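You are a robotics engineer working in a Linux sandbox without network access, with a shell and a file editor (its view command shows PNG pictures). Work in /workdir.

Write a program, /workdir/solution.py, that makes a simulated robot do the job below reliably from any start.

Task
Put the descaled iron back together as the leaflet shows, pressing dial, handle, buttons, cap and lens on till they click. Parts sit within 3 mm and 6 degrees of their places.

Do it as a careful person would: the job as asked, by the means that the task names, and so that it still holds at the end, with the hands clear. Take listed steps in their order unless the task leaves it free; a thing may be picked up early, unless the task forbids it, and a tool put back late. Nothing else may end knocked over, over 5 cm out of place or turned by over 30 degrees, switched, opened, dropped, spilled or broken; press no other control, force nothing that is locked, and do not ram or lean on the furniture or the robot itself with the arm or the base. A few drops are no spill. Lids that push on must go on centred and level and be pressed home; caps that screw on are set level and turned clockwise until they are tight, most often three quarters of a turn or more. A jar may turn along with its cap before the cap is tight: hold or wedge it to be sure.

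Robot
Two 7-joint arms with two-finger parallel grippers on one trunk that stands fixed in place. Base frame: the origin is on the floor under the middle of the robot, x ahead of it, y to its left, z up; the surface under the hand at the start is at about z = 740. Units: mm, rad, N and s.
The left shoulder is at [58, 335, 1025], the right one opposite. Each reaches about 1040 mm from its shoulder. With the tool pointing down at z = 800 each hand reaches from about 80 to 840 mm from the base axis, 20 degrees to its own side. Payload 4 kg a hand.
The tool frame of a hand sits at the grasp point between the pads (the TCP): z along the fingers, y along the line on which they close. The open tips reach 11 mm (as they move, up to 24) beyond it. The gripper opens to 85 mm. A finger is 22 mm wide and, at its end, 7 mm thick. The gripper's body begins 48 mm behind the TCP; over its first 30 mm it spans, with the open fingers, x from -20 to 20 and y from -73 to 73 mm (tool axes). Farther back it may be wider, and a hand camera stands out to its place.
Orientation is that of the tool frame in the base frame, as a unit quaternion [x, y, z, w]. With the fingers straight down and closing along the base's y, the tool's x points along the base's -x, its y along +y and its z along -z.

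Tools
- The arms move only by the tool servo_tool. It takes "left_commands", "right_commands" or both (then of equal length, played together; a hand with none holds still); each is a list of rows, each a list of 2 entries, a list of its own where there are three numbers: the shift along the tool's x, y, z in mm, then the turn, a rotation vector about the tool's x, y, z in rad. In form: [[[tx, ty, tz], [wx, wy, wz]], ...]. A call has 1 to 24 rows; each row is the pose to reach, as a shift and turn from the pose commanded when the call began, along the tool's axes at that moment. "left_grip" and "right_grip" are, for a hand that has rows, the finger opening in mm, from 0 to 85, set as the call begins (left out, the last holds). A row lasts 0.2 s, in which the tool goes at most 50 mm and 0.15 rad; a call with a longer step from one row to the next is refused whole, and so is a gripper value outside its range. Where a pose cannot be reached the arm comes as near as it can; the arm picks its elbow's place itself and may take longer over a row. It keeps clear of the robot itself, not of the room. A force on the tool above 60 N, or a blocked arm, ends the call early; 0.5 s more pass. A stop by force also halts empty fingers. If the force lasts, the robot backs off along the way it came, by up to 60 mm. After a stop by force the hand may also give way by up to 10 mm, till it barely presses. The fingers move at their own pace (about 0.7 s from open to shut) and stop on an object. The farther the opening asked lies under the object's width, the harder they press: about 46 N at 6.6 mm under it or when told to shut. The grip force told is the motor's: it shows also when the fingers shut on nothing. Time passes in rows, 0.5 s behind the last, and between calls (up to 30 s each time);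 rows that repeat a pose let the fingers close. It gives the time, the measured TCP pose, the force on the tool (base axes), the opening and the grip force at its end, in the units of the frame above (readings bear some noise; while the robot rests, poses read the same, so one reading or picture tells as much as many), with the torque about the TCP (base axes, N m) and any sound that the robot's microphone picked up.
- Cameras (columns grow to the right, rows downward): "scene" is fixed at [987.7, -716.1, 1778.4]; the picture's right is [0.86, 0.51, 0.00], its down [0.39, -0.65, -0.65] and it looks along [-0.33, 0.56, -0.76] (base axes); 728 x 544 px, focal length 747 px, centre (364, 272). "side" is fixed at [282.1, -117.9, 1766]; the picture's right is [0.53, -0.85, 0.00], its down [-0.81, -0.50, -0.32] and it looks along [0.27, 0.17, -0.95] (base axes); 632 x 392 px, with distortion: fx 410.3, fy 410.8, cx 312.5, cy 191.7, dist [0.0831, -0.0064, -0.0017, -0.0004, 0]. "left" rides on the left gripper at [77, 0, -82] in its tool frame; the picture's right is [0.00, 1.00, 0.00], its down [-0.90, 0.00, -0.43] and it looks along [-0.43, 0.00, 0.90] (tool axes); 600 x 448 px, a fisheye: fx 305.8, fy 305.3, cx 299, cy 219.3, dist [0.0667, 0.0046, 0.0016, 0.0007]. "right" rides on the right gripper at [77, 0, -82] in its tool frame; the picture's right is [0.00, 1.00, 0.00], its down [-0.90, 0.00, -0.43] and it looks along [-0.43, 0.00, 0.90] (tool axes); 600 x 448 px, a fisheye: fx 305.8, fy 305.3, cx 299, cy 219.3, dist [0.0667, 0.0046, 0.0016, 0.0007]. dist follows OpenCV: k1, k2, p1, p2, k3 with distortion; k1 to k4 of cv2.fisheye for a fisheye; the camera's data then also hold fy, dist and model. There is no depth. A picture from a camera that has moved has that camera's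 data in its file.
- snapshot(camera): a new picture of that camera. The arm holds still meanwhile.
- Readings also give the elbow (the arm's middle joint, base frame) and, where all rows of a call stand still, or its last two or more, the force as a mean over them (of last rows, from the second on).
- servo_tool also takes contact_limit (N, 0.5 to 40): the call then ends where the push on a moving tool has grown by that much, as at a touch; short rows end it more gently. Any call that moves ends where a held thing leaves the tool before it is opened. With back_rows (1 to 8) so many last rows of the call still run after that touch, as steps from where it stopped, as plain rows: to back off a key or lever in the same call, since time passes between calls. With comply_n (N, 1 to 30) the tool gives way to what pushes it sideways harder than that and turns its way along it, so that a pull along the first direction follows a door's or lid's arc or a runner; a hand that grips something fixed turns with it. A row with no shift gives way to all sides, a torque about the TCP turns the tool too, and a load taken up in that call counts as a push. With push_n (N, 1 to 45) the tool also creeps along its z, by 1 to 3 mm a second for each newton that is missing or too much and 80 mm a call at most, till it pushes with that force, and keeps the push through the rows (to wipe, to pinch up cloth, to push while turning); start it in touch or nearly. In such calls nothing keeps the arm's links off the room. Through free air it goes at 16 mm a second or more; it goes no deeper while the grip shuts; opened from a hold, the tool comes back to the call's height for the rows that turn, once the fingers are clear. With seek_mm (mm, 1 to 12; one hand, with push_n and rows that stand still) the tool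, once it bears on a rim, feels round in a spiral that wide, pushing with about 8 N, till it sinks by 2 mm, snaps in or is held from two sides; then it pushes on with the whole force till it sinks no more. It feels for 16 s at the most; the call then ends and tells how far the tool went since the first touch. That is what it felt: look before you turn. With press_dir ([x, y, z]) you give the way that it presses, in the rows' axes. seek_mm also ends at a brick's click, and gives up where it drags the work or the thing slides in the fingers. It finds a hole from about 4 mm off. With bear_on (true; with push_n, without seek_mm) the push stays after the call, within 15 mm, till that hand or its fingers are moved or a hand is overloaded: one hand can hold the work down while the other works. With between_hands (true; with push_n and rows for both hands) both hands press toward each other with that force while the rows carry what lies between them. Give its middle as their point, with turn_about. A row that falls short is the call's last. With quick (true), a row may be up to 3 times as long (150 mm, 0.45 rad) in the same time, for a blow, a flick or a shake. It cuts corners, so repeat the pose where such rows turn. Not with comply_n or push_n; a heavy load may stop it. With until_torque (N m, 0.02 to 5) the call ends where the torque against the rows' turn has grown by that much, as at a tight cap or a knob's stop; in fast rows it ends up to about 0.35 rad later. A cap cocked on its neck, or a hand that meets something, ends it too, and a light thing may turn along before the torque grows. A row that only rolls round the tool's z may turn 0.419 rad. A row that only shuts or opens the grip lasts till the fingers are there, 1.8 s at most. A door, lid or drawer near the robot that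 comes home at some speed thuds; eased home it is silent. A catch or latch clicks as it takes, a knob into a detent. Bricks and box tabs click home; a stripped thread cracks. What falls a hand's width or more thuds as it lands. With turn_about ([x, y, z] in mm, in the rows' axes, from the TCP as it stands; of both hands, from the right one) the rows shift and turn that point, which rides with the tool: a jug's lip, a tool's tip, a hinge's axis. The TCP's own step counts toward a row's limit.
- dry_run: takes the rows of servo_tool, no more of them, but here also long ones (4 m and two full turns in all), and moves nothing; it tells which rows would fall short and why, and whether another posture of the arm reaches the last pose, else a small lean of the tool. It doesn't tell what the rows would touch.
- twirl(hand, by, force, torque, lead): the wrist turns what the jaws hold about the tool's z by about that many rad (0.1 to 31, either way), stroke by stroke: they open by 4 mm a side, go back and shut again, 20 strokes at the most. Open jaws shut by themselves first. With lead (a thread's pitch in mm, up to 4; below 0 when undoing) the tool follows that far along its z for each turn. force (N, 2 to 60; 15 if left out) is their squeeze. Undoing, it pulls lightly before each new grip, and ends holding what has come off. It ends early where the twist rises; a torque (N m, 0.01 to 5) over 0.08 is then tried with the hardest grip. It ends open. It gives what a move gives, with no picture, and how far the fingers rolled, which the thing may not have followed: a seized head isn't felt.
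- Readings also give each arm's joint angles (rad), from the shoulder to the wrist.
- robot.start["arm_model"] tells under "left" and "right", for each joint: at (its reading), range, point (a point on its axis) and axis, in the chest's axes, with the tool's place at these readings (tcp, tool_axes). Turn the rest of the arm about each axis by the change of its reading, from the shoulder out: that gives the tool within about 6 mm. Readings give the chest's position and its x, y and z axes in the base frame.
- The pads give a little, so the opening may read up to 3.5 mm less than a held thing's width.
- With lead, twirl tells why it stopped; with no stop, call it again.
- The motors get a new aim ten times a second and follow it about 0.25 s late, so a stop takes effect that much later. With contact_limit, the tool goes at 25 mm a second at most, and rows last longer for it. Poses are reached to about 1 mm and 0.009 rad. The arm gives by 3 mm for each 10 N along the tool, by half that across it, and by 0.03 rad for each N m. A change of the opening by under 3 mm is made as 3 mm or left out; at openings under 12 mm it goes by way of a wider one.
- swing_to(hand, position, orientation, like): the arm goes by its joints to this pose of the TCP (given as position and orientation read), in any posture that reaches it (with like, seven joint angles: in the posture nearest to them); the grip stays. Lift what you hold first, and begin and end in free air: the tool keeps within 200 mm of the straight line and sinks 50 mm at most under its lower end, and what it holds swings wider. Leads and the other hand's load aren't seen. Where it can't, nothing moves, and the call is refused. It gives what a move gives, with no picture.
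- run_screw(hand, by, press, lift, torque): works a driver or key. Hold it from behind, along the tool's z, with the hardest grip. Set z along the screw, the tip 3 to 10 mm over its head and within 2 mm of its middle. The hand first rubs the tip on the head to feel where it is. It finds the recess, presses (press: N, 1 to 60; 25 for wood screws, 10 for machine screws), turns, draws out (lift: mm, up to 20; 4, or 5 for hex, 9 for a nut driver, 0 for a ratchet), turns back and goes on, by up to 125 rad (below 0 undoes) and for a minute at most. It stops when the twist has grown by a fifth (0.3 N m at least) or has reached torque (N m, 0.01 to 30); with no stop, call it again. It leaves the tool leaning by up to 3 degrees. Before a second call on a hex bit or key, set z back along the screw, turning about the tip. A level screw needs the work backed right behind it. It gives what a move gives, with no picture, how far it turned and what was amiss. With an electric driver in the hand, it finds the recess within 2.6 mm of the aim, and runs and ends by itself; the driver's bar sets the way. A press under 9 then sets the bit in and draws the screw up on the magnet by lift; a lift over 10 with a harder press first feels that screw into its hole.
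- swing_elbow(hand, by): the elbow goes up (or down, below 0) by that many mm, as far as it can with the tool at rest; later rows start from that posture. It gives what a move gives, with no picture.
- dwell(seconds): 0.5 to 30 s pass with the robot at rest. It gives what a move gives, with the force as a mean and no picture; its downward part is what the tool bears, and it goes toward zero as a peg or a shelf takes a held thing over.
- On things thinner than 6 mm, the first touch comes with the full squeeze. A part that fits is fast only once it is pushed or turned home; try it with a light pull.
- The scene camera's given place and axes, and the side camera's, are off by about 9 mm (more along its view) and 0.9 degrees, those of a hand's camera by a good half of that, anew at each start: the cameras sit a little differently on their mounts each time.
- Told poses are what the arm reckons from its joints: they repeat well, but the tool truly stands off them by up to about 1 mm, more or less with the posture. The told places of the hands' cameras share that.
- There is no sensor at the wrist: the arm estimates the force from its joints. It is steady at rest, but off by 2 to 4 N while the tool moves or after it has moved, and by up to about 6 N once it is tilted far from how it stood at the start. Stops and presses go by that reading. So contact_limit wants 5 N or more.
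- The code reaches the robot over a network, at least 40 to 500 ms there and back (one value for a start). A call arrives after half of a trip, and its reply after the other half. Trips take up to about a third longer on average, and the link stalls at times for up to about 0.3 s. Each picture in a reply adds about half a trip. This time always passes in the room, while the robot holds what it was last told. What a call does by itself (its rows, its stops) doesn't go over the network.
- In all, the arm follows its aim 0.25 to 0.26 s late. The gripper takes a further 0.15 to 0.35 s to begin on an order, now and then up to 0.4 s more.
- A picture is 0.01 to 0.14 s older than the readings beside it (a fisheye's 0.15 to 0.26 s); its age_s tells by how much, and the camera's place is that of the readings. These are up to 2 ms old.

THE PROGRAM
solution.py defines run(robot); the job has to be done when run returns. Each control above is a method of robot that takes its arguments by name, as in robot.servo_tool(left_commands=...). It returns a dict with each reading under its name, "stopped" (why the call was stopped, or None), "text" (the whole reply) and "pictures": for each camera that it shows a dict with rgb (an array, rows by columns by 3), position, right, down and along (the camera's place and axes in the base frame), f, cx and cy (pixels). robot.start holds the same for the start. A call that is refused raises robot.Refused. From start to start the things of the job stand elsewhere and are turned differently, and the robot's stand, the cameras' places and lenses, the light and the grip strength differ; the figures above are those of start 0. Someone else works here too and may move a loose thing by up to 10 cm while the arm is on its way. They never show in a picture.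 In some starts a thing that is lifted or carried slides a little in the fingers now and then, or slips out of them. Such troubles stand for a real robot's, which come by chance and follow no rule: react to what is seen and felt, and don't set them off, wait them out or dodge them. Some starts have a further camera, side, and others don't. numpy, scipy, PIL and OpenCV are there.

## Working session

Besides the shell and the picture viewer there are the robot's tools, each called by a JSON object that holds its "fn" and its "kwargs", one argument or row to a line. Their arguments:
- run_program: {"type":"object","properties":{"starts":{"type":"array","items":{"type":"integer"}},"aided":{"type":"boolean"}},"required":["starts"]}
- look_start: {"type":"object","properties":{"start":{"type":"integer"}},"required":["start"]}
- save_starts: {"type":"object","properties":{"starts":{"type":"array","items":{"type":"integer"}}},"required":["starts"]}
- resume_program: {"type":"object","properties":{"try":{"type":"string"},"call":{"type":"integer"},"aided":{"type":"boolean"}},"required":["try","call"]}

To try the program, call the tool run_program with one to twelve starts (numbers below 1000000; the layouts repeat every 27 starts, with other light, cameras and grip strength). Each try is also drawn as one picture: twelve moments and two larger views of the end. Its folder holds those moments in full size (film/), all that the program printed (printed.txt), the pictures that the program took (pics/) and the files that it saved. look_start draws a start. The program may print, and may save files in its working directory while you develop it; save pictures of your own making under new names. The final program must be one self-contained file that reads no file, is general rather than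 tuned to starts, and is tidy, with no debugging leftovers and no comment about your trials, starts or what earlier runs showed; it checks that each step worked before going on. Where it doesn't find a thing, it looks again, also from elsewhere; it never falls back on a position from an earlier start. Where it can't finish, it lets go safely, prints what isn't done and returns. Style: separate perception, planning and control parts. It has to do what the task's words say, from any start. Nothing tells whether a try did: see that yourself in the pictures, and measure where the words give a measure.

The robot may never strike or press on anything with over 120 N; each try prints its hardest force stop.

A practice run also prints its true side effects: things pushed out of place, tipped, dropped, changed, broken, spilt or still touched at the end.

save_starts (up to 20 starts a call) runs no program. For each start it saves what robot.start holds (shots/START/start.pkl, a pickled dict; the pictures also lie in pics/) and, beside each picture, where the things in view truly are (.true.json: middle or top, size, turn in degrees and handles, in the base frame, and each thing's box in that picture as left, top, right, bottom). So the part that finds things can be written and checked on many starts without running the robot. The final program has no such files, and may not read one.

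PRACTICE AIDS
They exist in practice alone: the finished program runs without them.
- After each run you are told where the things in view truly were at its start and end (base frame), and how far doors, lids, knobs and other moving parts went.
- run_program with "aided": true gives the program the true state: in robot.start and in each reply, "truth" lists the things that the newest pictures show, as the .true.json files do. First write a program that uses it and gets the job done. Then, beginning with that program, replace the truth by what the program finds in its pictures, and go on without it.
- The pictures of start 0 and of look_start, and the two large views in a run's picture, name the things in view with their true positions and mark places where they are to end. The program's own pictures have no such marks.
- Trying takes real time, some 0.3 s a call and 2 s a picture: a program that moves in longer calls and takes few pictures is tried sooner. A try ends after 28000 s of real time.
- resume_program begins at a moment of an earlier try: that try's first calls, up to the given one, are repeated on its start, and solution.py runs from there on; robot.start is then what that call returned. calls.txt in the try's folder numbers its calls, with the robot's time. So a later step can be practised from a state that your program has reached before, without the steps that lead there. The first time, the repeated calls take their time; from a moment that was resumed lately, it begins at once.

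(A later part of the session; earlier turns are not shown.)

```bash
cd /workdir; cat src/30_perception.py
```

```text
# ======================================================================================
# Perception: fitting shapes to the edges in the hand cameras' pictures
# ======================================================================================

NOMINAL_MOUNT = frame((77, 0, -82), rot_y(np.radians(-25.5)) @ rot_z(QUARTER))
TO_TINT = np.float32([[1 / 3, 1, 0], [1 / 3, -1, 1], [1 / 3, 0, -1]])
GLARE = 98.0

# How far a pose may be off (x, y, z in mm, then the three turns in rad); zero holds that axis.
MOUNT_PLAY = (5, 5, 5, 0.012, 0.012, 0.012)
ARM_PLAY = (0.5, 0.5, 0.5, 0.001, 0.001, 0.001)
ON_TABLE = (6, 6, 0, 0, 0, 0.1)
FIXED = (0,) * 6


class Body:
    """Something rigid, posed in its parent's frame or, without a parent, in the base frame."""

    def __init__(self, kind, pose, parent=None):
        self.kind, self.stand, self.left_seat, self.handled = kind, None, None, False
        self.put(pose, parent)

    def put(self, pose, parent=None):
        self.pose, self.seat, self.parent = pose, pose, parent

    def world(self, view=None):
        return self.pose if self.parent is None else self.parent.world(view) @ self.pose

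    def chain(self):
        return [self] + (self.parent.chain() if self.parent else [])


def clearance(points, bodies):
    """How near the points, given in the base frame, come to any of the bodies."""
    return min((body.kind.shape.distance(apply(inverse(body.world()), points)).min() for body in bodies), default=np.inf)


class Tool(Body):
    """A hand's tool frame, which stands wherever it stood for the given view."""

    def world(self, view=None):
        return view.pose


class Eye(Body):
    """A hand's camera; its pose on the tool is calibrated from the pictures."""

    def __init__(self):
        super().__init__(None, NOMINAL_MOUNT, Tool(None, None))
        self.table_tint = None


class View:
    """A fisheye picture and the tool pose from which it was taken."""

    kind = None

    def __init__(self, eye, picture, width):
        axes = np.column_stack([picture["right"], picture["down"], picture["along"]])
        self.pose = frame(picture["position"], Rotation.from_matrix(axes).as_matrix()) @ inverse(NOMINAL_MOUNT)
        self.eye, self.gripper = eye, gripper_at(round(min(width, 85)))
        self.focal = np.array([picture["f"], picture["fy"]])
        self.centre = np.array([picture["cx"], picture["cy"]])
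        self.bend = np.r_[np.array(picture["dist"])[3::-1], 1]
        self.rgb = np.asarray(picture["rgb"], np.float32) / 255
        self.lab = cv2.GaussianBlur(cv2.cvtColor(self.rgb, cv2.COLOR_RGB2Lab), (0, 0), 0.6)

    @cached_property
    def tint(self):
        return np.log(cv2.GaussianBlur(self.rgb, (0, 0), 1) + 0.02) @ TO_TINT

    def pose_of(self, body):
        """The body's pose in the camera's frame."""
        return inverse(self.eye.world(self)) @ body.world(self)

    def project(self, points):
        radius = np.maximum(np.hypot(points[..., 0], points[..., 1]), 1e-9)
        angle = np.arctan2(radius, points[..., 2])
        return points[..., :2] * (angle * np.polyval(self.bend, angle ** 2) / radius)[..., None] * self.focal + self.centre

    def rays(self, pixels):
        """The directions, in the camera's frame, in which these pixels look."""
        bent, angles = (pixels - self.centre) / self.focal, np.linspace(0, 1.5, 300)
        angle = np.interp(np.linalg.norm(bent, axis=-1, keepdims=True), angles * np.polyval(self.bend, angles ** 2), angles)
        return np.concatenate([unit(bent) * np.sin(angle), np.cos(angle)], axis=-1)

    def contains(self, pixels, margin=3):
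        return ((pixels > margin) & (pixels < np.array(self.lab.shape[1::-1]) - 1 - margin)).all(-1)

    def unhidden(self, points, others):
        """Which points (in the camera's frame) are in the picture, and behind neither the gripper nor the others."""
        seen = self.contains(self.project(points))
        seen[seen] = ~self.gripper.hides(apply(self.eye.pose, points[seen]), self.eye.pose[:3, 3], 1.0)
        lifted = points - 0.8 * unit(points)
        for other in others:
            if seen.any():
                into = inverse(self.pose_of(other))
                seen[seen] = ~other.kind.shape.hides(apply(into, lifted[seen]), into[:3, 3])
        return seen

    def unexplained(self, known):
        """A picture that is 1 where neither the gripper nor a known thing shows."""
        rows, columns = self.lab.shape[:2]
        pixels = np.mgrid[1.5:columns:4, 1.5:rows:4].T
        free = self.unhidden(2000 * self.rays(pixels).reshape(-1, 3), known).reshape(pixels.shape[:2])
        return cv2.resize(cv2.erode(free.astype(np.float32), np.ones((3, 3))), (columns, rows))


def sample(picture, pixels, interpolation=cv2.INTER_LINEAR):
    return cv2.remap(picture, pixels.astype(np.float32), None, interpolation, borderMode=cv2.BORDER_REPLICATE)


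class Outline:
    """The edge samples of one body that one view should show, and where the picture has them."""

    def __init__(self, view, body, others):
        self.view, self.body = view, body
        shape, pose = body.kind.shape, view.pose_of(body)
        index = shape.seen_from(inverse(pose)[:3, 3])
        index = index[view.unhidden(apply(pose, shape.points[index]), [other for other in others if other is not body])]
        self.points = shape.points[index]
        self.pixels = view.project(apply(pose, self.points))
        self.along = unit(view.project(apply(pose, self.points + 0.1 * shape.tangents[index])) - self.pixels)
        self.across = self.along[:, ::-1] * (-1, 1)
        self.offsets = self.weights = np.zeros(len(index))
        self.stray = shape.roughness * view.focal[0] / np.linalg.norm(pose[:3, 3])

    def contrast(self, radius):
        """The colour step across each sample, at every half pixel up to the radius."""
        steps = np.arange(-radius - 1, radius + 1.01, 0.5)
        line = self.pixels[:, None] + steps[:, None] * self.across[:, None]
        profile = np.mean([sample(self.view.lab, line + k * self.along[:, None], cv2.INTER_CUBIC) for k in (-1.5, 0, 1.5)], 0)
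        return steps[1:-1], np.linalg.norm(profile[:, 2:] - profile[:, :-2], axis=2)

    def snap(self, radius):
        """Lets each sample find a strong edge near it."""
        radius += round(2 * self.stray) / 2
        steps, contrast = self.contrast(radius)
        before, middle, after = contrast[:, :-2], contrast[:, 1:-1], contrast[:, 2:]
        score = np.where((middle >= before) & (middle > after), middle * np.exp(-(steps[1:-1] / radius) ** 2), 0)
        best = np.arange(len(score)), score.argmax(1)
        bend = np.minimum(before[best] - 2 * middle[best] + after[best], -1e-6)
        self.offsets = np.clip(steps[1:-1][best[1]] + 0.25 * (before[best] - after[best]) / bend, -radius, radius)
        self.weights = np.clip((middle[best] - 1.5) / 5, 0, 1) * (score[best] > 0)

    def slide(self, radius):
        """Lets the outline as a whole find its edges, from farther off."""
        steps, contrast = self.contrast(radius)
        shifts = np.mgrid[-radius:radius + 1, -radius:radius + 1].reshape(2, -1).T
        shifts = shifts[np.hypot(*shifts.T) <= radius]
        columns = np.rint(2 * (self.across @ shifts.T - steps[0])).astype(int)
        strength = cv2.blur(np.minimum(contrast, 8), (5, 1))
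        self.offsets = self.across @ shifts[np.take_along_axis(strength, columns, 1).sum(0).argmax()]
        self.weights = np.ones(len(self.points))

    def moved(self):
        """How far each sample has moved across its edge since the outline was laid out."""
        pixels = self.view.project(apply(self.view.pose_of(self.body), self.points))
        return ((pixels - self.pixels) * self.across).sum(1)

    def slopes(self, node, play):
        """How the samples move across their edges with each axis of the node's pose, in units of its play."""
        pose, columns = node.pose, []
        for step in np.diag(play):
            node.pose = pose @ twist(1e-3 * step)
            columns.append(1e3 * self.moved())
        node.pose = pose
        return np.column_stack(columns)


def outlines(views, bodies, others):
    laid_out = [Outline(view, body, others) for view in views for body in bodies]
    return [outline for outline in laid_out if len(outline.points) >= 8]


def play_of(body, play):
    return np.array(play) * (1, 1, 1, 1, 1, body.kind.turns != ANY_WAY)


def fit(views, play, others=(), radii=(4, 2.5, 1.5)):
    """Moves the bodies and cameras in play, {node: how far it may be off}, till their edges lie on those pictured."""
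    nodes = list(play)
    bodies = [node for node in nodes if node.kind]
    starts = [node.pose for node in nodes]
    state = np.zeros(6 * len(nodes))
    for radius in radii:
        found = outlines(views, bodies, {*others, *bodies})
        if not found:
            return
        slopes = []
        for outline in found:
            outline.slide(radius) if radius > 5 else outline.snap(radius)
            acting = outline.body.chain() + [outline.view, outline.view.eye]
            slopes.append(np.hstack([outline.slopes(node, play[node]) if node in acting else np.zeros((len(outline.points), 6))
                                     for node in nodes]))
        slopes, step = np.vstack(slopes), np.zeros(len(state))
        offsets = np.concatenate([outline.offsets for outline in found])
        weights = np.concatenate([outline.weights * 8 / np.sqrt(len(outline.points)) for outline in found])
        stray = np.concatenate([np.full(len(outline.points), outline.stray) for outline in found])
        for attempt in range(8):
            scale = 2 * stray + radius / min(attempt + 1, 5)
            robust = weights / (1 + stray ** 2) / (1 + ((offsets - slopes @ step) / scale) ** 2)
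            weighted = slopes.T * robust
            step = np.linalg.solve(weighted @ slopes + np.eye(len(state)), weighted @ offsets - state)
        state += step
        for node, start, change in zip(nodes, starts, state.reshape(-1, 6)):
            node.pose = start @ twist(change * play[node])


def edge_count(views, bodies, others):
    """How many of the bodies' edge samples the pictures bear out, and of how many. One lost in glare counts for less."""
    hits, total = 0.0, 1e-9
    for outline in outlines(views, bodies, {*others, *bodies}):
        outline.snap(1.5)
        found = outline.weights * (abs(outline.offsets) < 1 + outline.stray)
        glare = sample(outline.view.lab, outline.pixels[None])[0, :, 0] > GLARE
        hits, total = hits + found.sum(), total + np.maximum(found, 1 - 0.65 * glare).sum()
    return hits, total


def edge_support(views, bodies, others):
    """The share of the bodies' edges that the pictures bear out."""
    hits, total = edge_count(views, bodies, others)
    return hits / total
```

```bash
cd /workdir; cat src/32_search.py src/34_bench.py src/40_reach.py
```

```text
# ======================================================================================
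# Perception: finding things by their colour and outline
# ======================================================================================

CELL = 2.0
WORK_AREA = np.array([[320.0, -580.0], [940.0, 580.0]])
TABLE_SPREAD = (0.2, 0.04, 0.05)
LEAST_MATCH, FAIR_MATCH, LEAST_SUPPORT, LEAST_SCORE = 0.12, 0.3, 0.28, 0.65


def level_grid(area, z, cell=CELL):
    """Points on a level plane, indexed by x and then y."""
    x, y = np.mgrid[area[0, 0]:area[1, 0]:cell, area[0, 1]:area[1, 1]:cell]
    return np.stack([x, y, np.full(x.shape, z)], axis=-1)


def around(pose, distance):
    return pose[:2, 3] + np.array([[-distance], [distance]])


def measure_table_tint(views):
    """The table's colour as this camera shows it: the middle one of all that it sees there."""
    tints = []
    for view in views:
        points = apply(inverse(view.eye.world(view)), level_grid(WORK_AREA + [[100], [-90]], TABLE, 10).reshape(-1, 3))
        column, row = view.project(points[view.unhidden(points, ())]).astype(int).T
        tints.append(view.tint[row, column])
    return np.median(np.vstack(tints), axis=0)


def bell(offsets, spread):
    return np.exp(-0.5 * ((offsets / np.float32(spread)) ** 2).sum(-1))


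@lru_cache(32)
def tableness(view):
    """How well each pixel matches the table around it, whose sheen and shade vary from place to place."""
    small = cv2.resize(view.tint, None, fx=0.25, fy=0.25, interpolation=cv2.INTER_AREA)
    local = view.eye.table_tint
    for spread in ((0.5, 0.12, 0.2), (0.25, 0.06, 0.08)):
        weight = bell(small - local, spread)[..., None]
        blurred = cv2.GaussianBlur(np.dstack([small * weight, weight]), (0, 0), 7)
        local = (blurred[..., :3] + 0.01 * view.eye.table_tint) / (blurred[..., 3:] + 0.01)
    return bell(view.tint - cv2.resize(local, view.tint.shape[1::-1]), TABLE_SPREAD)


def likeness(view, look):
    """How much more each pixel looks like the thing than like the table."""
    saturated = np.minimum((view.eye.table_tint + np.float32(look.tint)) @ np.linalg.inv(TO_TINT), 0) @ TO_TINT
    thing = bell(view.tint - saturated, look.spread)
    return thing / (thing + 3 * tableness(view) + 0.15)


def mosaic(views, look, points, known):
    """The likeness at points of a level plane, averaged over the views that see them."""
    total, weights = np.zeros((2, *points.shape[:2]), np.float32)
    for view in views:
        local = apply(inverse(view.eye.world(view)), points)
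        pixels = view.project(local)
        weight = sample(view.unexplained(known), pixels) * view.contains(pixels) * (300 / np.linalg.norm(local, axis=-1)) ** 3
        total += weight * sample(likeness(view, look), pixels)
        weights += weight
    return total / (weights + 0.02)


def paint(picture, points, corner, value):
    """Fills the points' convex outline in a picture of a level grid that begins at the corner."""
    cv2.fillConvexPoly(picture, cv2.convexHull(np.rint((points[:, 1::-1] - corner[::-1]) / CELL).astype(np.int32)), value)


def stencil(kind, yaw):
    """Weights that favour the thing's footprint and penalise a band around it."""
    half = int((kind.shape.reach + 16) / CELL)
    inside = np.zeros((2 * half + 1,) * 2, np.uint8)
    for solid in kind.shape.solids[:1 if kind is LEAFLET else None]:
        if solid.corners[:, 2].min() <= kind.look.height:
            paint(inside, solid.corners @ rot_z(yaw).T, np.full(2, -half * CELL), 1)
    apart = cv2.distanceTransform(1 - inside, cv2.DIST_L2, 3) * CELL
    band = (apart > 4) & (apart < 15)
    return (inside / inside.sum() - band / band.sum()).astype(np.float32)


def candidates(kind, look, views, area, floor, known):
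    """Level poses at which colour and footprint match, from the five likeliest places, each with its match."""
    pad = int((kind.shape.reach + 16) / CELL)
    points = level_grid(area + [[-pad * CELL], [pad * CELL]], floor + look.height)
    picture = mosaic(views, look, points, known)
    steps = 1 if kind.turns == ANY_WAY else int(np.clip(kind.shape.reach / 4, 12, 30)) * 2 // kind.turns
    yaws = np.arange(steps) * 2 * np.pi / kind.turns / steps
    match = np.stack([cv2.filter2D(picture, -1, stencil(kind, yaw))[pad:-pad, pad:-pad].ravel() for yaw in yaws])
    places = points[pad:-pad, pad:-pad, :2].reshape(-1, 2)
    for _ in range(5):
        near = np.linalg.norm(places - places[match.max(0).argmax()], axis=1) < 12 + kind.shape.reach / 3
        peaks = match[:, near].max(1)
        enough = np.maximum(max(0.7 * peaks.max(), LEAST_MATCH), 0.92 * np.maximum(np.roll(peaks, 1), np.roll(peaks, -1)))
        for k in np.argsort(-peaks):
            if peaks[k] > enough[k]:
                yield level(*places[near][match[k, near].argmax()], floor, yaws[k]), peaks[k]
        match[:, near] = -1


def best_views(body, views, known, count=3):
    """The nearest views that show most of the body."""
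    corners = body.kind.shape.corners[::3]
    shares = [view.unhidden(apply(view.pose_of(body), corners), known).mean() for view in views]
    shown = [view for view, share in zip(views, shares) if share > 0.75 * max(shares)]
    return sorted(shown, key=lambda view: np.linalg.norm(view.pose_of(body)[:3, 3]))[:count]


def find(group, views, known, area=WORK_AREA, floor=TABLE, guesses=()):
    """Looks for the group's first body, which carries the others, and puts it there. Tells whether it was found.

    It tries where the body was last seen, the guesses, and where its colour shows."""
    body, best_pose, best_score = group[0], group[0].pose, 0.0
    look = BUILT_UP if any(part.kind is SKIRT for part in group[1:]) else body.kind.look
    play = {part: FIXED for part in group} | {body: play_of(body, ON_TABLE)}
    guesses = [(pose, FAIR_MATCH) for pose in (body.pose, *guesses) if pose is not None]
    for pose, match in guesses + list(candidates(body.kind, look, views, area, floor, known)):
        if match + 0.85 < best_score:
            continue
        body.pose, supports, changes = pose, [], []
        for view in best_views(body, views, known):
            body.pose = pose
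            fit([view], play, known, (14, 7, 3, 2))
            supports.append(edge_support([view], group, known))
            changes.append(untwist(inverse(pose) @ body.pose))
        if supports and np.mean(supports) > LEAST_SUPPORT and match + np.mean(supports) > best_score:
            best_pose, best_score = pose @ twist(np.median(changes, axis=0)), match + np.mean(supports)
    body.pose = best_pose
    return best_score > LEAST_SCORE


def evidence(body, views, known):
    """Grows with each of the body's edges that shows and falls with each that doesn't, so it tells like shapes apart."""
    views = best_views(body, views, known, 4)
    fit(views, {body: play_of(body, (1, 1, 1, 0.02, 0.02, 0.03))}, known, (2.5, 1.5))
    hits, total = edge_count(views, [body], known)
    return (hits - 0.4 * total) / max(len(views), 1)


def find_ends(body, guesses, views, known):
    """Slides a long thing along its y, from each guess, to where its edges fit best; its colour hardly tells that."""
    poses, supports = [guess @ frame((0, y, 0)) for guess in guesses for y in range(-200, 201, 4)], []
    for body.pose in poses:
        supports.append(edge_support(views, [body], known))
    body.pose = poses[np.argmax(supports)]


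# ======================================================================================
# Perception: what stands where
# ======================================================================================

LANDMARKS = (DIAL, SKIRT, SOLEPLATE, HANDLE)
THE_REST = (LEAFLET, TANK, HEEL, RACK, SEAL, BUTTON, BUTTON, THERMOSTAT, LENS, CAP)

# Things that look much the same turned end for end, and that turn.
REVERSALS = {HEEL.name: HALF_TURN, RACK.name: level(-152, 0, 0, np.pi)}

UNDER_THE_HAND = (3, 3, 0.8, 0.002, 0.002, 0.04)
IN_SEAT = (0.4, 0.4, 0.3, 0.002, 0.002, 0.008)
IN_HAND = (2, 0.6, 2, 0.004, 0.04, 0.008)
BEYOND_DOUBT = 0.6
MOVED, HALF_WAY_IN = 8.0, 17.0


class Bench:
    """The things on the table, kept up to date from the pictures."""

    def __init__(self, eyes):
        self.eyes, self.table = eyes, np.array([WORK_AREA.mean(0)])
        self.things = [Body(kind, None) for kind in LANDMARKS + THE_REST]
        self.things += [Body(kind, frame(place), self.first(RACK)) for kind, place in RACKED]

    def first(self, kind):
        return next(thing for thing in self.things if thing.kind.name == kind.name)

    def group(self, body):
        """The body and all that it carries."""
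        return [body] + [thing for thing in self.things if body in thing.chain()[1:]]

    def placed(self, but=()):
        """The things whose place on the table is known."""
        return [thing for thing in self.things if thing not in but and thing.chain()[-1].pose is not None]

    def shown(self, view, but=()):
        """The things that the view may show: those on the table and that in its own hand."""
        return self.placed(but) + [thing for thing in self.things if thing.chain()[-1] is view.eye.parent and thing not in but]

    def seek(self, body, views, known, area=WORK_AREA):
        """Finds a loose thing anew. The rack is told by the rod that stands in it."""
        group, former = self.group(body), body.pose
        if body.kind is RACK and self.first(ROD) in group:
            rod = Body(ROD, None if former is None else shifted(former, z=6))
            if not find([rod], views, known, area, TABLE + 6):
                return False
            all_round = [level(*rod.pose[:2, 3], TABLE, yaw) for yaw in np.arange(0, 2 * np.pi, 0.07)]
            return any(find(group, views, known, around(rod.pose, 6), TABLE, guesses) for guesses in ((), all_round))
        found = find(group, views, known, area + [[0, 0], [100 * (body.kind is LEAFLET), 0]])
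        if body.kind is LEAFLET and (guesses := [body.pose] * bool(found) + [former] * (former is not None)):
            find_ends(body, guesses, views, known)
            return True
        if found and body.kind.name in REVERSALS and not body.kind.righted and former is not None and body.pose[:2, 0] @ former[:2, 0] < 0:
            body.pose = body.pose @ REVERSALS[body.kind.name]
        return found

    def seek_fallen(self, part, views, known, area=WORK_AREA):
        """Finds a part that may have fallen: on the table in any of its rests, or back in the seat that it left."""
        options = [Body(kind, part.pose if kind is part.kind else None) for kind in RESTS[part.kind.name]]
        options = [body for body in options if self.seek(body, views, known, area)]
        options += [Body(body.kind, body.pose @ HALF_TURN) for body in options if body.kind.righted and body.kind.turns == ONE_WAY]
        if part.left_seat and part.left_seat[1] in known:
            seat, carrier = part.left_seat
            if not any(thing.parent is carrier and np.allclose(thing.seat[:2, 3], seat[:2, 3]) for thing in known):
                options += [Body(RESTS[part.kind.name][0], shifted(seat, z=z), carrier) for z in (0, HALF_WAY_IN)]
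        weighed = [(evidence(copy(body), views, known), body) for body in options]
        weight, best = max(weighed, key=lambda option: option[0], default=(-1, None))
        if weight > 0 or best and best.parent is None:
            part.kind = best.kind
            part.put(best.pose, best.parent)
            return True
        return False

    def take_stock(self, views):
        """Calibrates the cameras and finds every loose thing. Those that it doesn't find are left without a pose."""
        for eye in self.eyes:
            eye.table_tint = measure_table_tint([view for view in views if view.eye is eye])
        loose = {thing: thing.pose for thing in self.things if thing.parent is None}
        for thing in loose:
            thing.pose = None
        for batch, radii in (([thing for thing in loose if thing.kind in LANDMARKS], (14, 14, 8, 4, 2.5)),
                             ([thing for thing in loose if thing.kind not in LANDMARKS], (4, 2.5))):
            for thing in sorted(batch, key=lambda thing: thing.handled):
                known, thing.pose = self.placed(), loose[thing]
                areas = ([] if thing.pose is None else [around(thing.pose, 160)]) + [WORK_AREA]
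                if thing.handled or not self.seek(thing, views, known):
                    if thing.kind.name not in RESTS or not any(self.seek_fallen(thing, views, known, area) for area in areas):
                        thing.pose = None
            self.adjust(views, {}, radii)
        self.adjust(views, {view: ARM_PLAY for view in views}, (2.5, 1.5, 1.5))
        footprints = [apply(thing.world(), thing.kind.shape.solids[0].corners)[:, :2] for thing in self.placed()]
        self.table = cv2.convexHull(np.vstack(footprints + [self.table]).astype(np.float32)).reshape(-1, 2)

    def adjust(self, views, more_play, radii):
        """Fits the things on the table and, while the large ones lie apart, the cameras' mounts with them."""
        things = [thing for thing in self.placed() if thing.kind is not LEAFLET]
        play = {thing: FIXED if thing.parent else play_of(thing, ON_TABLE) for thing in things}
        play |= {eye: MOUNT_PLAY for eye in self.eyes if self.first(SKIRT).parent is None}
        if things:
            fit(views, play | more_play, self.placed(), radii)

    def free_stands(self, kind, part, near):
        """Poses in which the table has room for the part as that kind, the nearest first."""
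        grid, stands = level_grid(WORK_AREA, TABLE), []
        free = np.zeros(grid.shape[:2], np.uint8)
        paint(free, self.table, WORK_AREA[0], 1)
        for thing in self.placed([part]):
            for solid in thing.kind.shape.solids:
                paint(free, apply(thing.world(), solid.corners), WORK_AREA[0], 0)
        for yaw in np.arange(0, 2 * np.pi / kind.turns, QUARTER / 2):
            room = cv2.erode(free, np.uint8(stencil(kind, yaw) != 0), borderValue=0)
            stands += [level(*spot, yaw) for spot in grid[::15, ::15][room[::15, ::15] > 0]]
        if part.stand is not None and clearance(apply(part.stand, kind.shape.points), self.placed([part])) > 3:
            stands.append(part.stand)
        return sorted(stands, key=lambda stand: np.linalg.norm(stand[:2, 3] - near))

    def refit(self, group, views):
        """Fits a thing, and what it carries, to close views; tells how well the last that shows it bears it out."""
        root = group[0]
        root.pose = level(*root.pose[:2, 3], TABLE, yaw_of(root.pose))
        play = {root: play_of(root, UNDER_THE_HAND) * (1, 1, len(views) > 1, 1, 1, 1)}
        for part in group[1:]:
            part.pose, play[part] = part.seat, play_of(part, IN_SEAT)
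        fit(views, play, self.shown(views[-1]), (7, 3, 2, 1.5))
        in_sight = sum(len(outline.points) for outline in outlines(views[-1:], group, self.shown(views[-1])))
        return edge_support(views[-1:] if in_sight > 40 else views, group, self.shown(views[-1]))

    def track(self, body, views):
        """Follows a thing in close views. Tells whether it stands where it was thought to, None if it is lost."""
        group, before = self.group(body.chain()[-1]), body.world()
        support, poses = self.refit(group, views), [part.pose for part in group]
        if support < BEYOND_DOUBT:
            found = self.seek(group[0], views[-1:], self.shown(views[-1], group), around(poses[0], 130))
            if found and self.refit(group, views[-1:]) > support + 0.15:
                return False
            for part, pose in zip(group, poses):
                part.pose = pose
        return np.linalg.norm((body.world() - before)[:2, 3]) < MOVED if support > LEAST_SUPPORT else None

    def take_in_hand(self, part, eye, in_tool):
        """Hangs the part on the tool, by a frame at its foot whose z runs along the camera's line of sight."""
        sight = in_tool[:3, 3] - eye.pose[:3, 3]
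        hold = frame(in_tool[:3, 3], rot_y(np.arctan2(sight[0], sight[2])))
        part.stand, part.left_seat = (part.stand, (part.seat, part.parent)) if part.parent else (part.pose, None)
        part.handled = True
        part.put(inverse(hold) @ in_tool, Body(None, hold, eye.parent))

    def track_held(self, part, view):
        """Follows the part between the pads, where it may slide. A picture doesn't tell a round part's distance."""
        hold, before, results = part.parent, part.parent.pose, []
        is_round, is_short = part.kind.turns == ANY_WAY, part.kind.shape.height < 35
        play = np.array(IN_HAND) * (1, 1, not is_round, 1, not (is_round and is_short), 1)
        starts = list(product((0, 4, -4), (0,) if is_round else (0, 4, -4), (0, 0.07, -0.07) if play[4] else (0,)))
        for across, along, pitch, radii in [(0, 0, 0, ())] + [(*start, (10, 4)) for start in starts]:
            hold.pose = before @ twist((across, 0, along, 0, pitch, 0))
            fit([view], {hold: play, part: FIXED}, self.placed(), (*radii, 2.5, 1.5, 1.5))
            stayed = np.linalg.norm(hold.pose[:3, 3] - before[:3, 3]) < 1.2
            results.append((edge_support([view], [part], self.placed()) + 0.12 * stayed + 0.02 * (not radii), hold.pose))
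        hold.pose = max(results, key=lambda result: result[0])[1]


# ======================================================================================
# Planning: the arms' reach and paths
# ======================================================================================

SIDE = {"left": 1.0, "right": -1.0}
SHOULDER = {hand: np.array([58.0, 335.0 * SIDE[hand], 1025.0]) for hand in HANDS}
UPPER_ARM, FOREARM, WRIST_TO_TCP = 420.8, 314.3, 309.5
MAX_STRETCH = 724.0
TURNING_RADIUS = 520.0
CLEAR_OF_ALL = TABLE + 145


def wrist_offset(hand, tool):
    return tool[:3, 3] - WRIST_TO_TCP * tool[:3, 2] - SHOULDER[hand]


def joint_angles(hand, tool):
    """The joint angles with the elbow up, or None beyond the arm's reach. The right arm mirrors the left."""
    mirror = np.diag([1.0, SIDE[hand], 1.0])
    wrist, axes = mirror @ wrist_offset(hand, tool), mirror @ tool[:3, :3] @ mirror
    stretch = np.linalg.norm(wrist)
    if not 260 < stretch <= MAX_STRETCH + 0.5:
        return None
    along = wrist / stretch
    raised = np.arccos((UPPER_ARM ** 2 + stretch ** 2 - FOREARM ** 2) / (2 * UPPER_ARM * stretch))
    upper = along * np.cos(raised) + unit(UP - along * along[2]) * np.sin(raised)
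    angles, link = [], np.eye(3)
    for direction in (upper, (wrist - UPPER_ARM * upper) / FOREARM, axes[:, 2]):
        x, y, z = link.T @ direction
        angles += [np.arctan2(y, x), np.arccos(np.clip(z, -1, 1))]
        link = link @ rot_z(angles[-2]) @ rot_y(angles[-1])
    x, y, _ = link.T @ axes[:, 0]
    return np.array([-angles[0], *angles[1:], np.arctan2(-y, -x)])


def within_reach(hand, tool):
    """The pose, drawn level toward the shoulder as far as needed."""
    offset = wrist_offset(hand, tool)
    excess = np.hypot(*offset[:2]) - np.sqrt(MAX_STRETCH ** 2 - offset[2] ** 2)
    return shifted(tool, *(-max(excess, 0) * unit(offset[:2])))


def at_height(pose, z):
    return shifted(pose, z=z - pose[2, 3])


def between(start, end, count=None):
    """Poses along the straight line, close enough to be rows of a servo call."""
    step = untwist(inverse(start) @ end)
    count = count or int(max(np.linalg.norm(step[:3]) / 45, np.linalg.norm(step[3:]) / 0.14)) + 1
    return [start @ twist(step * (k + 1) / count) for k in range(count)]


def bearing_of(hand, tool):
    x, y = tool[:2, 3] - SHOULDER[hand][:2]
    return np.arctan2(y, x)


def heading(hand, tool):
    """The tool's yaw, counted in such a way that it never jumps while the last joint keeps within its range."""
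    middle = bearing_of(hand, tool) + np.pi
    return middle + wrap(np.arctan2(-tool[0, 1], tool[1, 1]) - middle)


def is_flat(tool):
    """Whether the fingers point nearer to level than to straight down."""
    return tool[2, 2] > -0.7


def flight(hand, start, goal, cruise):
    """Waypoints up from the start, over at the cruising height, and down onto the goal.

    A long way leads round the shoulder with the fingers straight down, where the wrist never has to flip."""
    tops = [at_height(pose, max(pose[2, 3], cruise)) for pose in (start, goal)]
    first, last = (np.array([min(np.hypot(*(top[:2, 3] - SHOULDER[hand][:2])), TURNING_RADIUS), bearing_of(hand, top),
                             top[2, 3], heading(hand, top)]) for top in tops)
    corners = [start, tops[0]]
    if abs(last - first)[1::2].max() > 0.3 or is_flat(start) != is_flat(goal):
        for radius, bearing, z, yaw in np.linspace(first, last, int(np.linalg.norm((last - first) / (42, 0.08, 42, 0.13))) + 2):
            corners.append(frame(SHOULDER[hand] * (1, 1, 0) + rot_z(bearing) @ (radius, 0, z), pointing_down(yaw)))
    corners += [tops[1], goal]
    return [within_reach(hand, pose) for before, after in zip(corners, corners[1:]) for pose in between(before, after)]


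def route(hand, start, goal, load, obstacles):
    """The lowest flight on which the hand and its load (points in the tool frame) pass over the obstacles."""
    points = np.vstack([gripper_at(0).corners, gripper_at(85).corners, CAMERA_AND_WRIST.points, load])
    hang = -min((points @ up).min() for up in (start[2, :3], goal[2, :3], -UP))
    options = []
    for extra in (0, 50, 100, 150):
        waypoints = flight(hand, start, goal, CLEAR_OF_ALL + hang + extra)
        swept = np.vstack([apply(pose, points) for pose in waypoints if pose[2, 3] > CLEAR_OF_ALL + hang - 1])
        options.append((min(clearance(swept, obstacles), 20), waypoints))
    return max(options, key=lambda option: option[0])[1]
```

```bash
cd /workdir; cat src/45_grasps.py src/50_control.py
```

```text
# ======================================================================================
# Planning: where and how to hold and to press
# ======================================================================================

OPEN_BY, LET_GO_BY = 14, 5
LIFT = 45
EASY, AWKWARD = 10, 60

# Where a part is to go: its pose, the height over it from which it has to go straight down, and how early the
# fingers may let go.
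Goal = namedtuple("Goal", "pose lift early", defaults=[LIFT, 0])

# One part's way to a goal: the tool's pose in the part's frame, and which of its equivalent turns is meant where.
Transfer = namedtuple("Transfer", "cost hand width grasp source_turn goal_turn early")


def posture_cost(hand, tool):
    """Grows as the arm nears its limits. Infinite beyond them, near a flip of the wrist, the trunk or the other arm."""
    angles, wrist = joint_angles(hand, tool), SHOULDER[hand] + wrist_offset(hand, tool)
    if angles is None or SIDE[hand] * tool[1, 3] < -260 or wrist[0] + 0.2 * SIDE[hand] * wrist[1] < 260:
        return np.inf
    roll = max(abs(angles[6]), abs(heading(hand, tool) - bearing_of(hand, tool) - np.pi))
    if roll > 2.8 or angles[3] > 2.45 or abs(angles[4]) > 1.7 or not (0.6 if is_flat(tool) else 0.2) < angles[5] < 1.95:
        return np.inf
    stretch = np.linalg.norm(wrist_offset(hand, tool))
    return (max(stretch - 660, 0) / 20) ** 2 + 30 * max(roll - 2.2, 0) ** 2 + 0.05 * roll ** 2


def crowding_cost(tool, width, obstacles):
    """Grows as the hand comes near things, and is infinite where it would touch one."""
    gripper, cost = gripper_at(round(width)), 0.0
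    points = apply(tool, np.vstack([gripper.points[::2], CAMERA_AND_WRIST.points]))
    for body in obstacles:
        shape, pose, doubt = body.kind.shape, body.world(), 10 * (body.kind is LEAFLET)
        local = apply(inverse(pose), points)
        local = local[((local > shape.corners.min(0) - 8 - doubt) & (local < shape.corners.max(0) + 8 + doubt)).all(1)]
        if len(local):
            gap = min(shape.distance(local).min(), gripper.distance(apply(inverse(tool) @ pose, shape.points[::3])).min()) - doubt
            if gap < 0.5:
                return np.inf
            cost += max(8 / gap - 1, 0) + max(6 - gap, 0)
    return cost


def cheapest_turn(hand, goal, turns, grasp, width, obstacles, like=None):
    """Of a goal's equivalent turns, the one best suited to the grasp: (cost, turn, how early to let go)."""
    options = []
    for turn in (level(0, 0, 0, 2 * np.pi * k / turns) for k in range(turns)):
        tool = goal.pose @ turn @ grasp
        swing = 0 if like is None else np.linalg.norm(untwist(inverse(like) @ tool)[3:])
        options.append((posture_cost(hand, shifted(tool, z=goal.lift)) + swing, turn, tool))
    best = (np.inf, None, 0)
    for cost, turn, tool in sorted(options, key=lambda option: option[0]):
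        for height in range(0, goal.early + 1, 2):
            if cost + height < best[0] and posture_cost(hand, tool) < np.inf:
                total = cost + height + crowding_cost(shifted(tool, z=height), width, obstacles)
                best = (total, turn, height) if total < best[0] else best
    return best


def grasps(kind):
    """Every way to hold the part, as (cost, width, tool pose in the part's frame), cheapest first."""
    ways = []
    for grip in kind.grips:
        for tilt, slide, (rank, tips) in product(grip.tilts, grip.slides, enumerate(grip.tips)):
            height = tips + 7 * np.cos(tilt) + 11 * abs(np.sin(tilt)) - slide * np.sin(tilt)
            pads = frame((grip.x, 0, height), pointing_down(grip.yaw, tilt))
            cost = (np.degrees(tilt - grip.tilts[0]) + 3) ** 2 / 100 + abs(slide) / 2 + 3 * rank
            ways.append((cost, grip.width, pads @ frame((-slide, 0, 7 - tip_reach(grip.width)))))
    return sorted(ways, key=lambda way: way[0])


def righting(kind):
    """What a part in the hand counts as, and the pose of its frame on the table in that kind's frame."""
    return (kind.righted, kind.righted.rest @ inverse(kind.rest)) if kind.righted else (kind, np.eye(4))


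def plan_transfer(kind, source, goal, obstacles):
    """The best way for one hand to take a part from the source to the goal, righting it if it has fallen; or None."""
    best, (held, change) = Transfer(np.inf, *[None] * 6), righting(kind)
    for (cost, width, grasp), hand in product(grasps(kind), HANDS):
        if cost >= best.cost:
            break
        taking = cheapest_turn(hand, Goal(source), kind.turns, grasp, min(width + OPEN_BY, 85), obstacles)
        if cost + taking[0] < best.cost:
            placing = cheapest_turn(hand, goal, held.turns, change @ grasp, width + LET_GO_BY, obstacles)
            if cost + taking[0] + placing[0] < best.cost:
                best = Transfer(cost + taking[0] + placing[0], hand, width, grasp, taking[1], *placing[1:])
    return best if best.hand else None


def plan_relay(kind, source, goal, stands, obstacles):
    """A first transfer, and the stand on the table at which it ends, from where the goal is in easy reach."""
    for stop in stands[:160]:
        second = plan_transfer(kind, stop, goal, obstacles)
        first = second and second.cost < AWKWARD and plan_transfer(kind, source, Goal(stop), obstacles)
        if first and first.cost < AWKWARD:
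            return first, stop
    return None, None


def can_take(kind, source, obstacles, limit=np.inf):
    return any(cheapest_turn(hand, Goal(source), kind.turns, grasp, min(width + OPEN_BY, 85), obstacles)[0] < limit
               for (_, width, grasp), hand in product(grasps(kind), HANDS))


def plan_righting(kind, source, goals, obstacles):
    """A transfer that brings a fallen part a step nearer to upright, and the goal at which it ends."""
    best = (None, None)
    for goal in islice(goals, 200 * can_take(kind, source, obstacles)):
        plan = plan_transfer(kind, source, goal, obstacles)
        if plan and (best[0] is None or plan.cost < best[0].cost):
            best = (plan, goal)
        if plan and plan.cost < AWKWARD:
            break
    return best


def plan_looks(pose, obstacles):
    """Hands, and their poses, that show a spot on the table closely from up to four sides."""
    looks = []
    for yaw in yaw_of(pose) + 0.4 + QUARTER * np.arange(4):
        options = []
        for hand, distance, tilt in product(HANDS, (65, 100, 150), (0.35, 0, -0.35)):
            tool = frame(pose[:3, 3], pointing_down(yaw, tilt)) @ frame((0, 0, -distance))
            if (cost := max(posture_cost(hand, shifted(tool, z=z)) for z in (0, LIFT))) < AWKWARD:
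                cost += crowding_cost(tool, 85, obstacles) + distance / 4 - 20 * tilt + 15 * (SIDE[hand] * pose[1, 3] < 0)
                options += [(cost, hand, tool)] * int(cost < np.inf)
        looks += [min(options, key=lambda option: option[0])[1:]] if options else []
    return sorted(looks, key=lambda look: (look[0], heading(*look)))


def can_reach(kind, goal, obstacles):
    """Whether a hand can put the part at the goal, and one can press it there."""
    placing = (cheapest_turn(hand, goal, kind.turns, grasp, width + LET_GO_BY, obstacles)[0]
               for (_, width, grasp), hand in product(grasps(kind), HANDS))
    return any(cost < np.inf for cost in placing) and plan_push(kind, goal.pose, kind.pushes[0], obstacles) is not None


def nearer_stands(pose):
    """Other places and turns for the iron, toward the robot, the closest first."""
    moves = product(range(0, -101, -20), range(-80, 81, 40), np.radians([0, -20, 20, -40, 40, -70, 70]))
    moves = sorted(moves, key=lambda move: np.hypot(*move[:2]) + 100 * abs(move[2]))
    return [shifted(pose @ level(0, 0, 0, turn), x, y) for x, y, turn in moves[1:]]


def plan_slide(part, stand, obstacles):
    """The way to hold a part of the iron so as to slide the iron to that stand, or None."""
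    iron = part.chain()[-1]
    way = between(iron.pose, stand, 6)
    swept = np.vstack([apply(pose, iron.kind.shape.points[::4]) for pose in way])
    if clearance(swept, [body for body in obstacles if iron not in body.chain()]) < 8:
        return None
    for (cost, width, grasp), hand in product(grasps(part.kind), HANDS):
        taking, turn, _ = cheapest_turn(hand, Goal(part.world()), part.kind.turns, grasp, width + OPEN_BY, obstacles)
        if taking < AWKWARD:
            hold = shifted(inverse(iron.pose) @ part.world() @ turn @ grasp, z=LIFT)
            if all(posture_cost(hand, pose @ hold) < AWKWARD for pose in way):
                return Transfer(cost + taking, hand, width, grasp, turn, turn, 0)
    return None


def plan_push(kind, pose, push, obstacles, preferred=HANDS[0], present=None):
    """The hand, and its pose in the part's frame, with which the finger tips just touch the spot; or None.

    On a broad top the tips lean a little, so that their low edge bears on the very spot."""
    spot, best, broad = frame((push.x, 0, 0)), (np.inf, None), push.radius > 5
    goal = Goal(pose @ spot, 25 + kind.early)
    obstacles = obstacles + [Body(kind, shifted(pose, z=-3))]
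    for aside, hand, tilt in product((0, 4, -4) if broad else (0,), (preferred, *HANDS), TILTS):
        cost = (abs(np.degrees(tilt)) - 7 * broad) ** 2 / 40 + 4 * (hand != preferred) + abs(aside)
        if cost < best[0]:
            edge = 11 * np.sign(tilt) * broad
            top = push.top + (0 if edge else push.radius * abs(np.tan(tilt)))
            grasp = frame((0, 0, top), pointing_down(0, tilt)) @ frame((-edge, aside, -tip_reach(push.width)))
            extra, turn, _ = cheapest_turn(hand, goal, TWO_WAYS if push.width else ANY_WAY, grasp, push.width, obstacles, present)
            if cost + extra < best[0]:
                best = (cost + extra, (hand, spot @ turn @ grasp))
    return best[1]


def pecks(kind, count):
    """Small shifts and turns, spiralling outward, with which a part feels for its guide."""
    for k in range(count):
        radius, angle = 0.33 * np.sqrt(k), 2.4 * k
        turn = 0 if kind.turns == ANY_WAY else np.sin(1.7 * k) * min(0.004 + 0.0005 * k, 0.012)
        yield level(radius * np.cos(angle), radius * np.sin(angle), 0, turn)


# ======================================================================================
# Control
# ======================================================================================

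ROWS_PER_CALL = 20
TOUCH = 7.0

# How the arm yields to a push from below: upward in mm per N, then outward and tipping for each mm of that.
GIVE, DRIFT, TIPPING = 0.75, 0.23, 0.001
DEEPEST = 48.0


class Setback(Exception):
    """A step did not go as planned and may be tried again."""


class Blocked(Setback):
    """The arm lagged so far behind its aim that it gave up."""


class Lost(Setback):
    """The held part left the fingers."""


class Arm:
    """Moves one hand and keeps its latest readings. Rows count from the commanded pose, tracked here as the aim."""

    def __init__(self, robot, hand):
        self.robot, self.hand, self.reply = robot, hand, robot.start
        self.eye = Eye()
        self.bias = np.zeros(3)
        self.first_view = self.view_of(robot.start["pictures"][hand])
        self.aim = self.pose
        self.load, self.plan, self.parked, self.clicks = None, None, False, 0

    def call(self, control, **arguments):
        try:
            self.reply = {**self.reply, **getattr(self.robot, control)(**arguments)}
        except self.robot.Refused as refusal:
            raise Setback(f"a move of the {self.hand} arm was refused: {refusal}") from None
        sounds = [line for line in self.reply["text"].splitlines() if line.startswith("heard")]
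        self.clicks += any("snap" in line or "click" in line for line in sounds)
        return self.reply

    def reading(self, name):
        return np.array(self.reply[f"{self.hand}_{name}"], float)

    @property
    def pose(self):
        return frame(self.reading("position") + self.bias, Rotation.from_quat(self.reading("orientation")).as_matrix())

    @property
    def width(self):
        return float(self.reading("width"))

    @property
    def grasp(self):
        """The tool's pose in the frame of the part that it holds."""
        return inverse(self.load.parent.pose @ self.load.pose)

    def view_of(self, picture):
        view = View(self.eye, picture, self.width)
        self.bias += (view.pose[:3, 3] - self.pose[:3, 3]) * (0.5 if self.bias.any() else 1)
        return view

    def settle(self):
        """Lets the free arm come to rest, and squares the aim with where it stands."""
        self.call("dwell", seconds=0.5)
        miss = untwist(inverse(self.aim) @ self.pose)
        self.aim = self.aim @ twist(miss * (0.6 if np.linalg.norm(miss * (1, 1, 1, 100, 100, 100)) < 1.3 else 1))

    def look(self):
        self.settle()
        return self.view_of(self.call("snapshot", camera=self.hand)["pictures"][self.hand])

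    def servo(self, poses, grip=None, bearing=False, **options):
        """One servo call through these poses. Tells whether the hand arrived, or bears on something as it should."""
        steps = [untwist(inverse(self.aim) @ pose).tolist() for pose in poses]
        options[f"{self.hand}_commands"] = [[step[:3], step[3:]] for step in steps]
        if grip is not None:
            options[f"{self.hand}_grip"] = float(np.clip(grip, 0, 85))
        stopped = self.call("servo_tool", **options)["stopped"]
        miss = untwist(inverse(poses[-1]) @ self.pose)
        close = bearing or np.linalg.norm(miss[:3]) < 6 and np.linalg.norm(miss[3:]) < 0.04
        arrived = close and not stopped and "commanded pose" not in self.reply["text"]
        self.aim, self.parked = poses[-1] if arrived else self.pose, False
        if stopped and "as much as was asked" not in stopped and (self.load or "held thing" not in stopped):
            trouble = Lost if "held thing" in stopped else Blocked if "blocked" in stopped else Setback
            raise trouble(f"the {self.hand} arm {stopped}")
        return arrived

    def rows_through(self, waypoints):
        rows = [self.aim]
        for waypoint in waypoints:
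            rows += between(rows[-1], waypoint)
        return rows[1:]

    def follow(self, waypoints, grip=None):
        rows = self.rows_through(waypoints)
        rows = [row for row, before in zip(rows, [self.aim] + rows) if not np.allclose(row, before, atol=1e-6)] or rows[-1:]
        return all(self.servo(rows[first:first + ROWS_PER_CALL], grip) for first in range(0, len(rows), ROWS_PER_CALL))

    def raise_elbow(self):
        if abs(self.reading("joint angles")[2]) > 0.35:
            self.call("swing_elbow", hand=self.hand, by=300)
            self.aim = self.pose

    def unwind(self):
        """Brings a stuck arm back to its usual posture, high over the table."""
        self.rise(max(TABLE + 280 - self.aim[2, 3], 0))
        pose = frame((450, 300 * SIDE[self.hand], TABLE + 330), pointing_down(np.pi))
        self.call("swing_to", hand=self.hand, position=pose[:3, 3].tolist(), like=joint_angles(self.hand, pose).tolist(),
                  orientation=Rotation.from_matrix(pose[:3, :3]).as_quat().tolist())
        self.aim = self.pose

    def fly(self, goal, obstacles, grip=None):
        """Goes to the goal with the fingers and their load above all that lies on the table."""
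        goal = within_reach(self.hand, goal)
        load = apply(inverse(self.grasp), self.load.kind.shape.corners) if self.load else np.zeros((0, 3))
        for remedy in (self.raise_elbow, self.raise_elbow, self.unwind, self.raise_elbow):
            if self.follow(route(self.hand, self.aim, goal, load, obstacles), grip):
                return
            remedy()
        raise Setback(f"the {self.hand} arm falls short of its goal")

    def park(self, obstacles):
        if not self.parked:
            side = SIDE[self.hand]
            self.fly(frame((450, 520 * side, TABLE + 250), pointing_down(np.pi * side)), obstacles)
            self.raise_elbow()
            self.parked = True

    def plumb(self, top, height):
        """Waypoints straight up or down from a pose, as far as the arm's reach allows."""
        return [within_reach(self.hand, shifted(top, z=z)) for z in np.linspace(0, height, int(abs(height) / 25) + 2)]

    def rise(self, height):
        self.follow(self.plumb(self.aim, height)[1:])

    def descend_to(self, goal):
        """Goes level to above the goal, and then straight down."""
        self.follow(self.plumb(goal, max(self.aim[2, 3] - goal[2, 3], 0))[::-1])

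    def set_grip(self, width):
        self.servo([self.aim], grip=width)

    def relax(self):
        """Takes the load off what the hand bears on."""
        if self.pose[2, 3] - self.aim[2, 3] > 1.5:
            self.servo(between(self.aim, at_height(self.aim, self.pose[2, 3]), 3), bearing=True)

    def feel_down(self, goal, depth, force=TOUCH, hop=0.0):
        """Goes, after a hop, over the goal and down to that depth under it, but only till it meets the force.

        Gives the height over the goal at which it came to rest."""
        top, bottom = at_height(goal, self.aim[2, 3] + hop), shifted(goal, z=-depth)
        rows = self.rows_through([shifted(self.aim, z=hop)] * bool(hop) + [top, top])
        rows += between(top, bottom, min(int(abs(top[2, 3] - bottom[2, 3]) / 4) + 1, 24 - len(rows)))
        if self.servo(rows, bearing=True, contact_limit=force):
            self.relax()
        else:
            self.aim = at_height(goal, self.pose[2, 3])
        return self.pose[2, 3] - goal[2, 3]

    def bear_down(self, goal, forces, enough, slant=(0, 0, 0)):
        """Presses with each force in turn, allowing for how the arm yields, till enough(height over the goal)."""
        anchor, unloaded = self.aim, self.reading("contact_force")[2]
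        outward = unit((anchor[:3, 3] - SHOULDER[self.hand]) * (1, 1, 0))
        with suppress(Blocked):
            for force in forces:
                height, push = self.pose[2, 3], max(self.reading("contact_force")[2] - unloaded, 0)
                lag = height - self.aim[2, 3]
                depth = np.clip(lag + (force - push) * (lag + 10 * GIVE) / (push + 10), 0, DEEPEST)
                place = at_height(anchor, height)[:3, 3] + depth * (slant - UP - DRIFT * outward)
                aim = frame(place, Rotation.from_rotvec(TIPPING * depth * np.cross(UP, outward)).as_matrix() @ anchor[:3, :3])
                self.servo(self.rows_through([aim] * 4), bearing=True)
                if enough(self.pose[2, 3] - goal[2, 3]):
                    break
        self.servo(between(self.aim, at_height(anchor, self.pose[2, 3]), 3), bearing=True)
        return self.pose[2, 3] - goal[2, 3]
```

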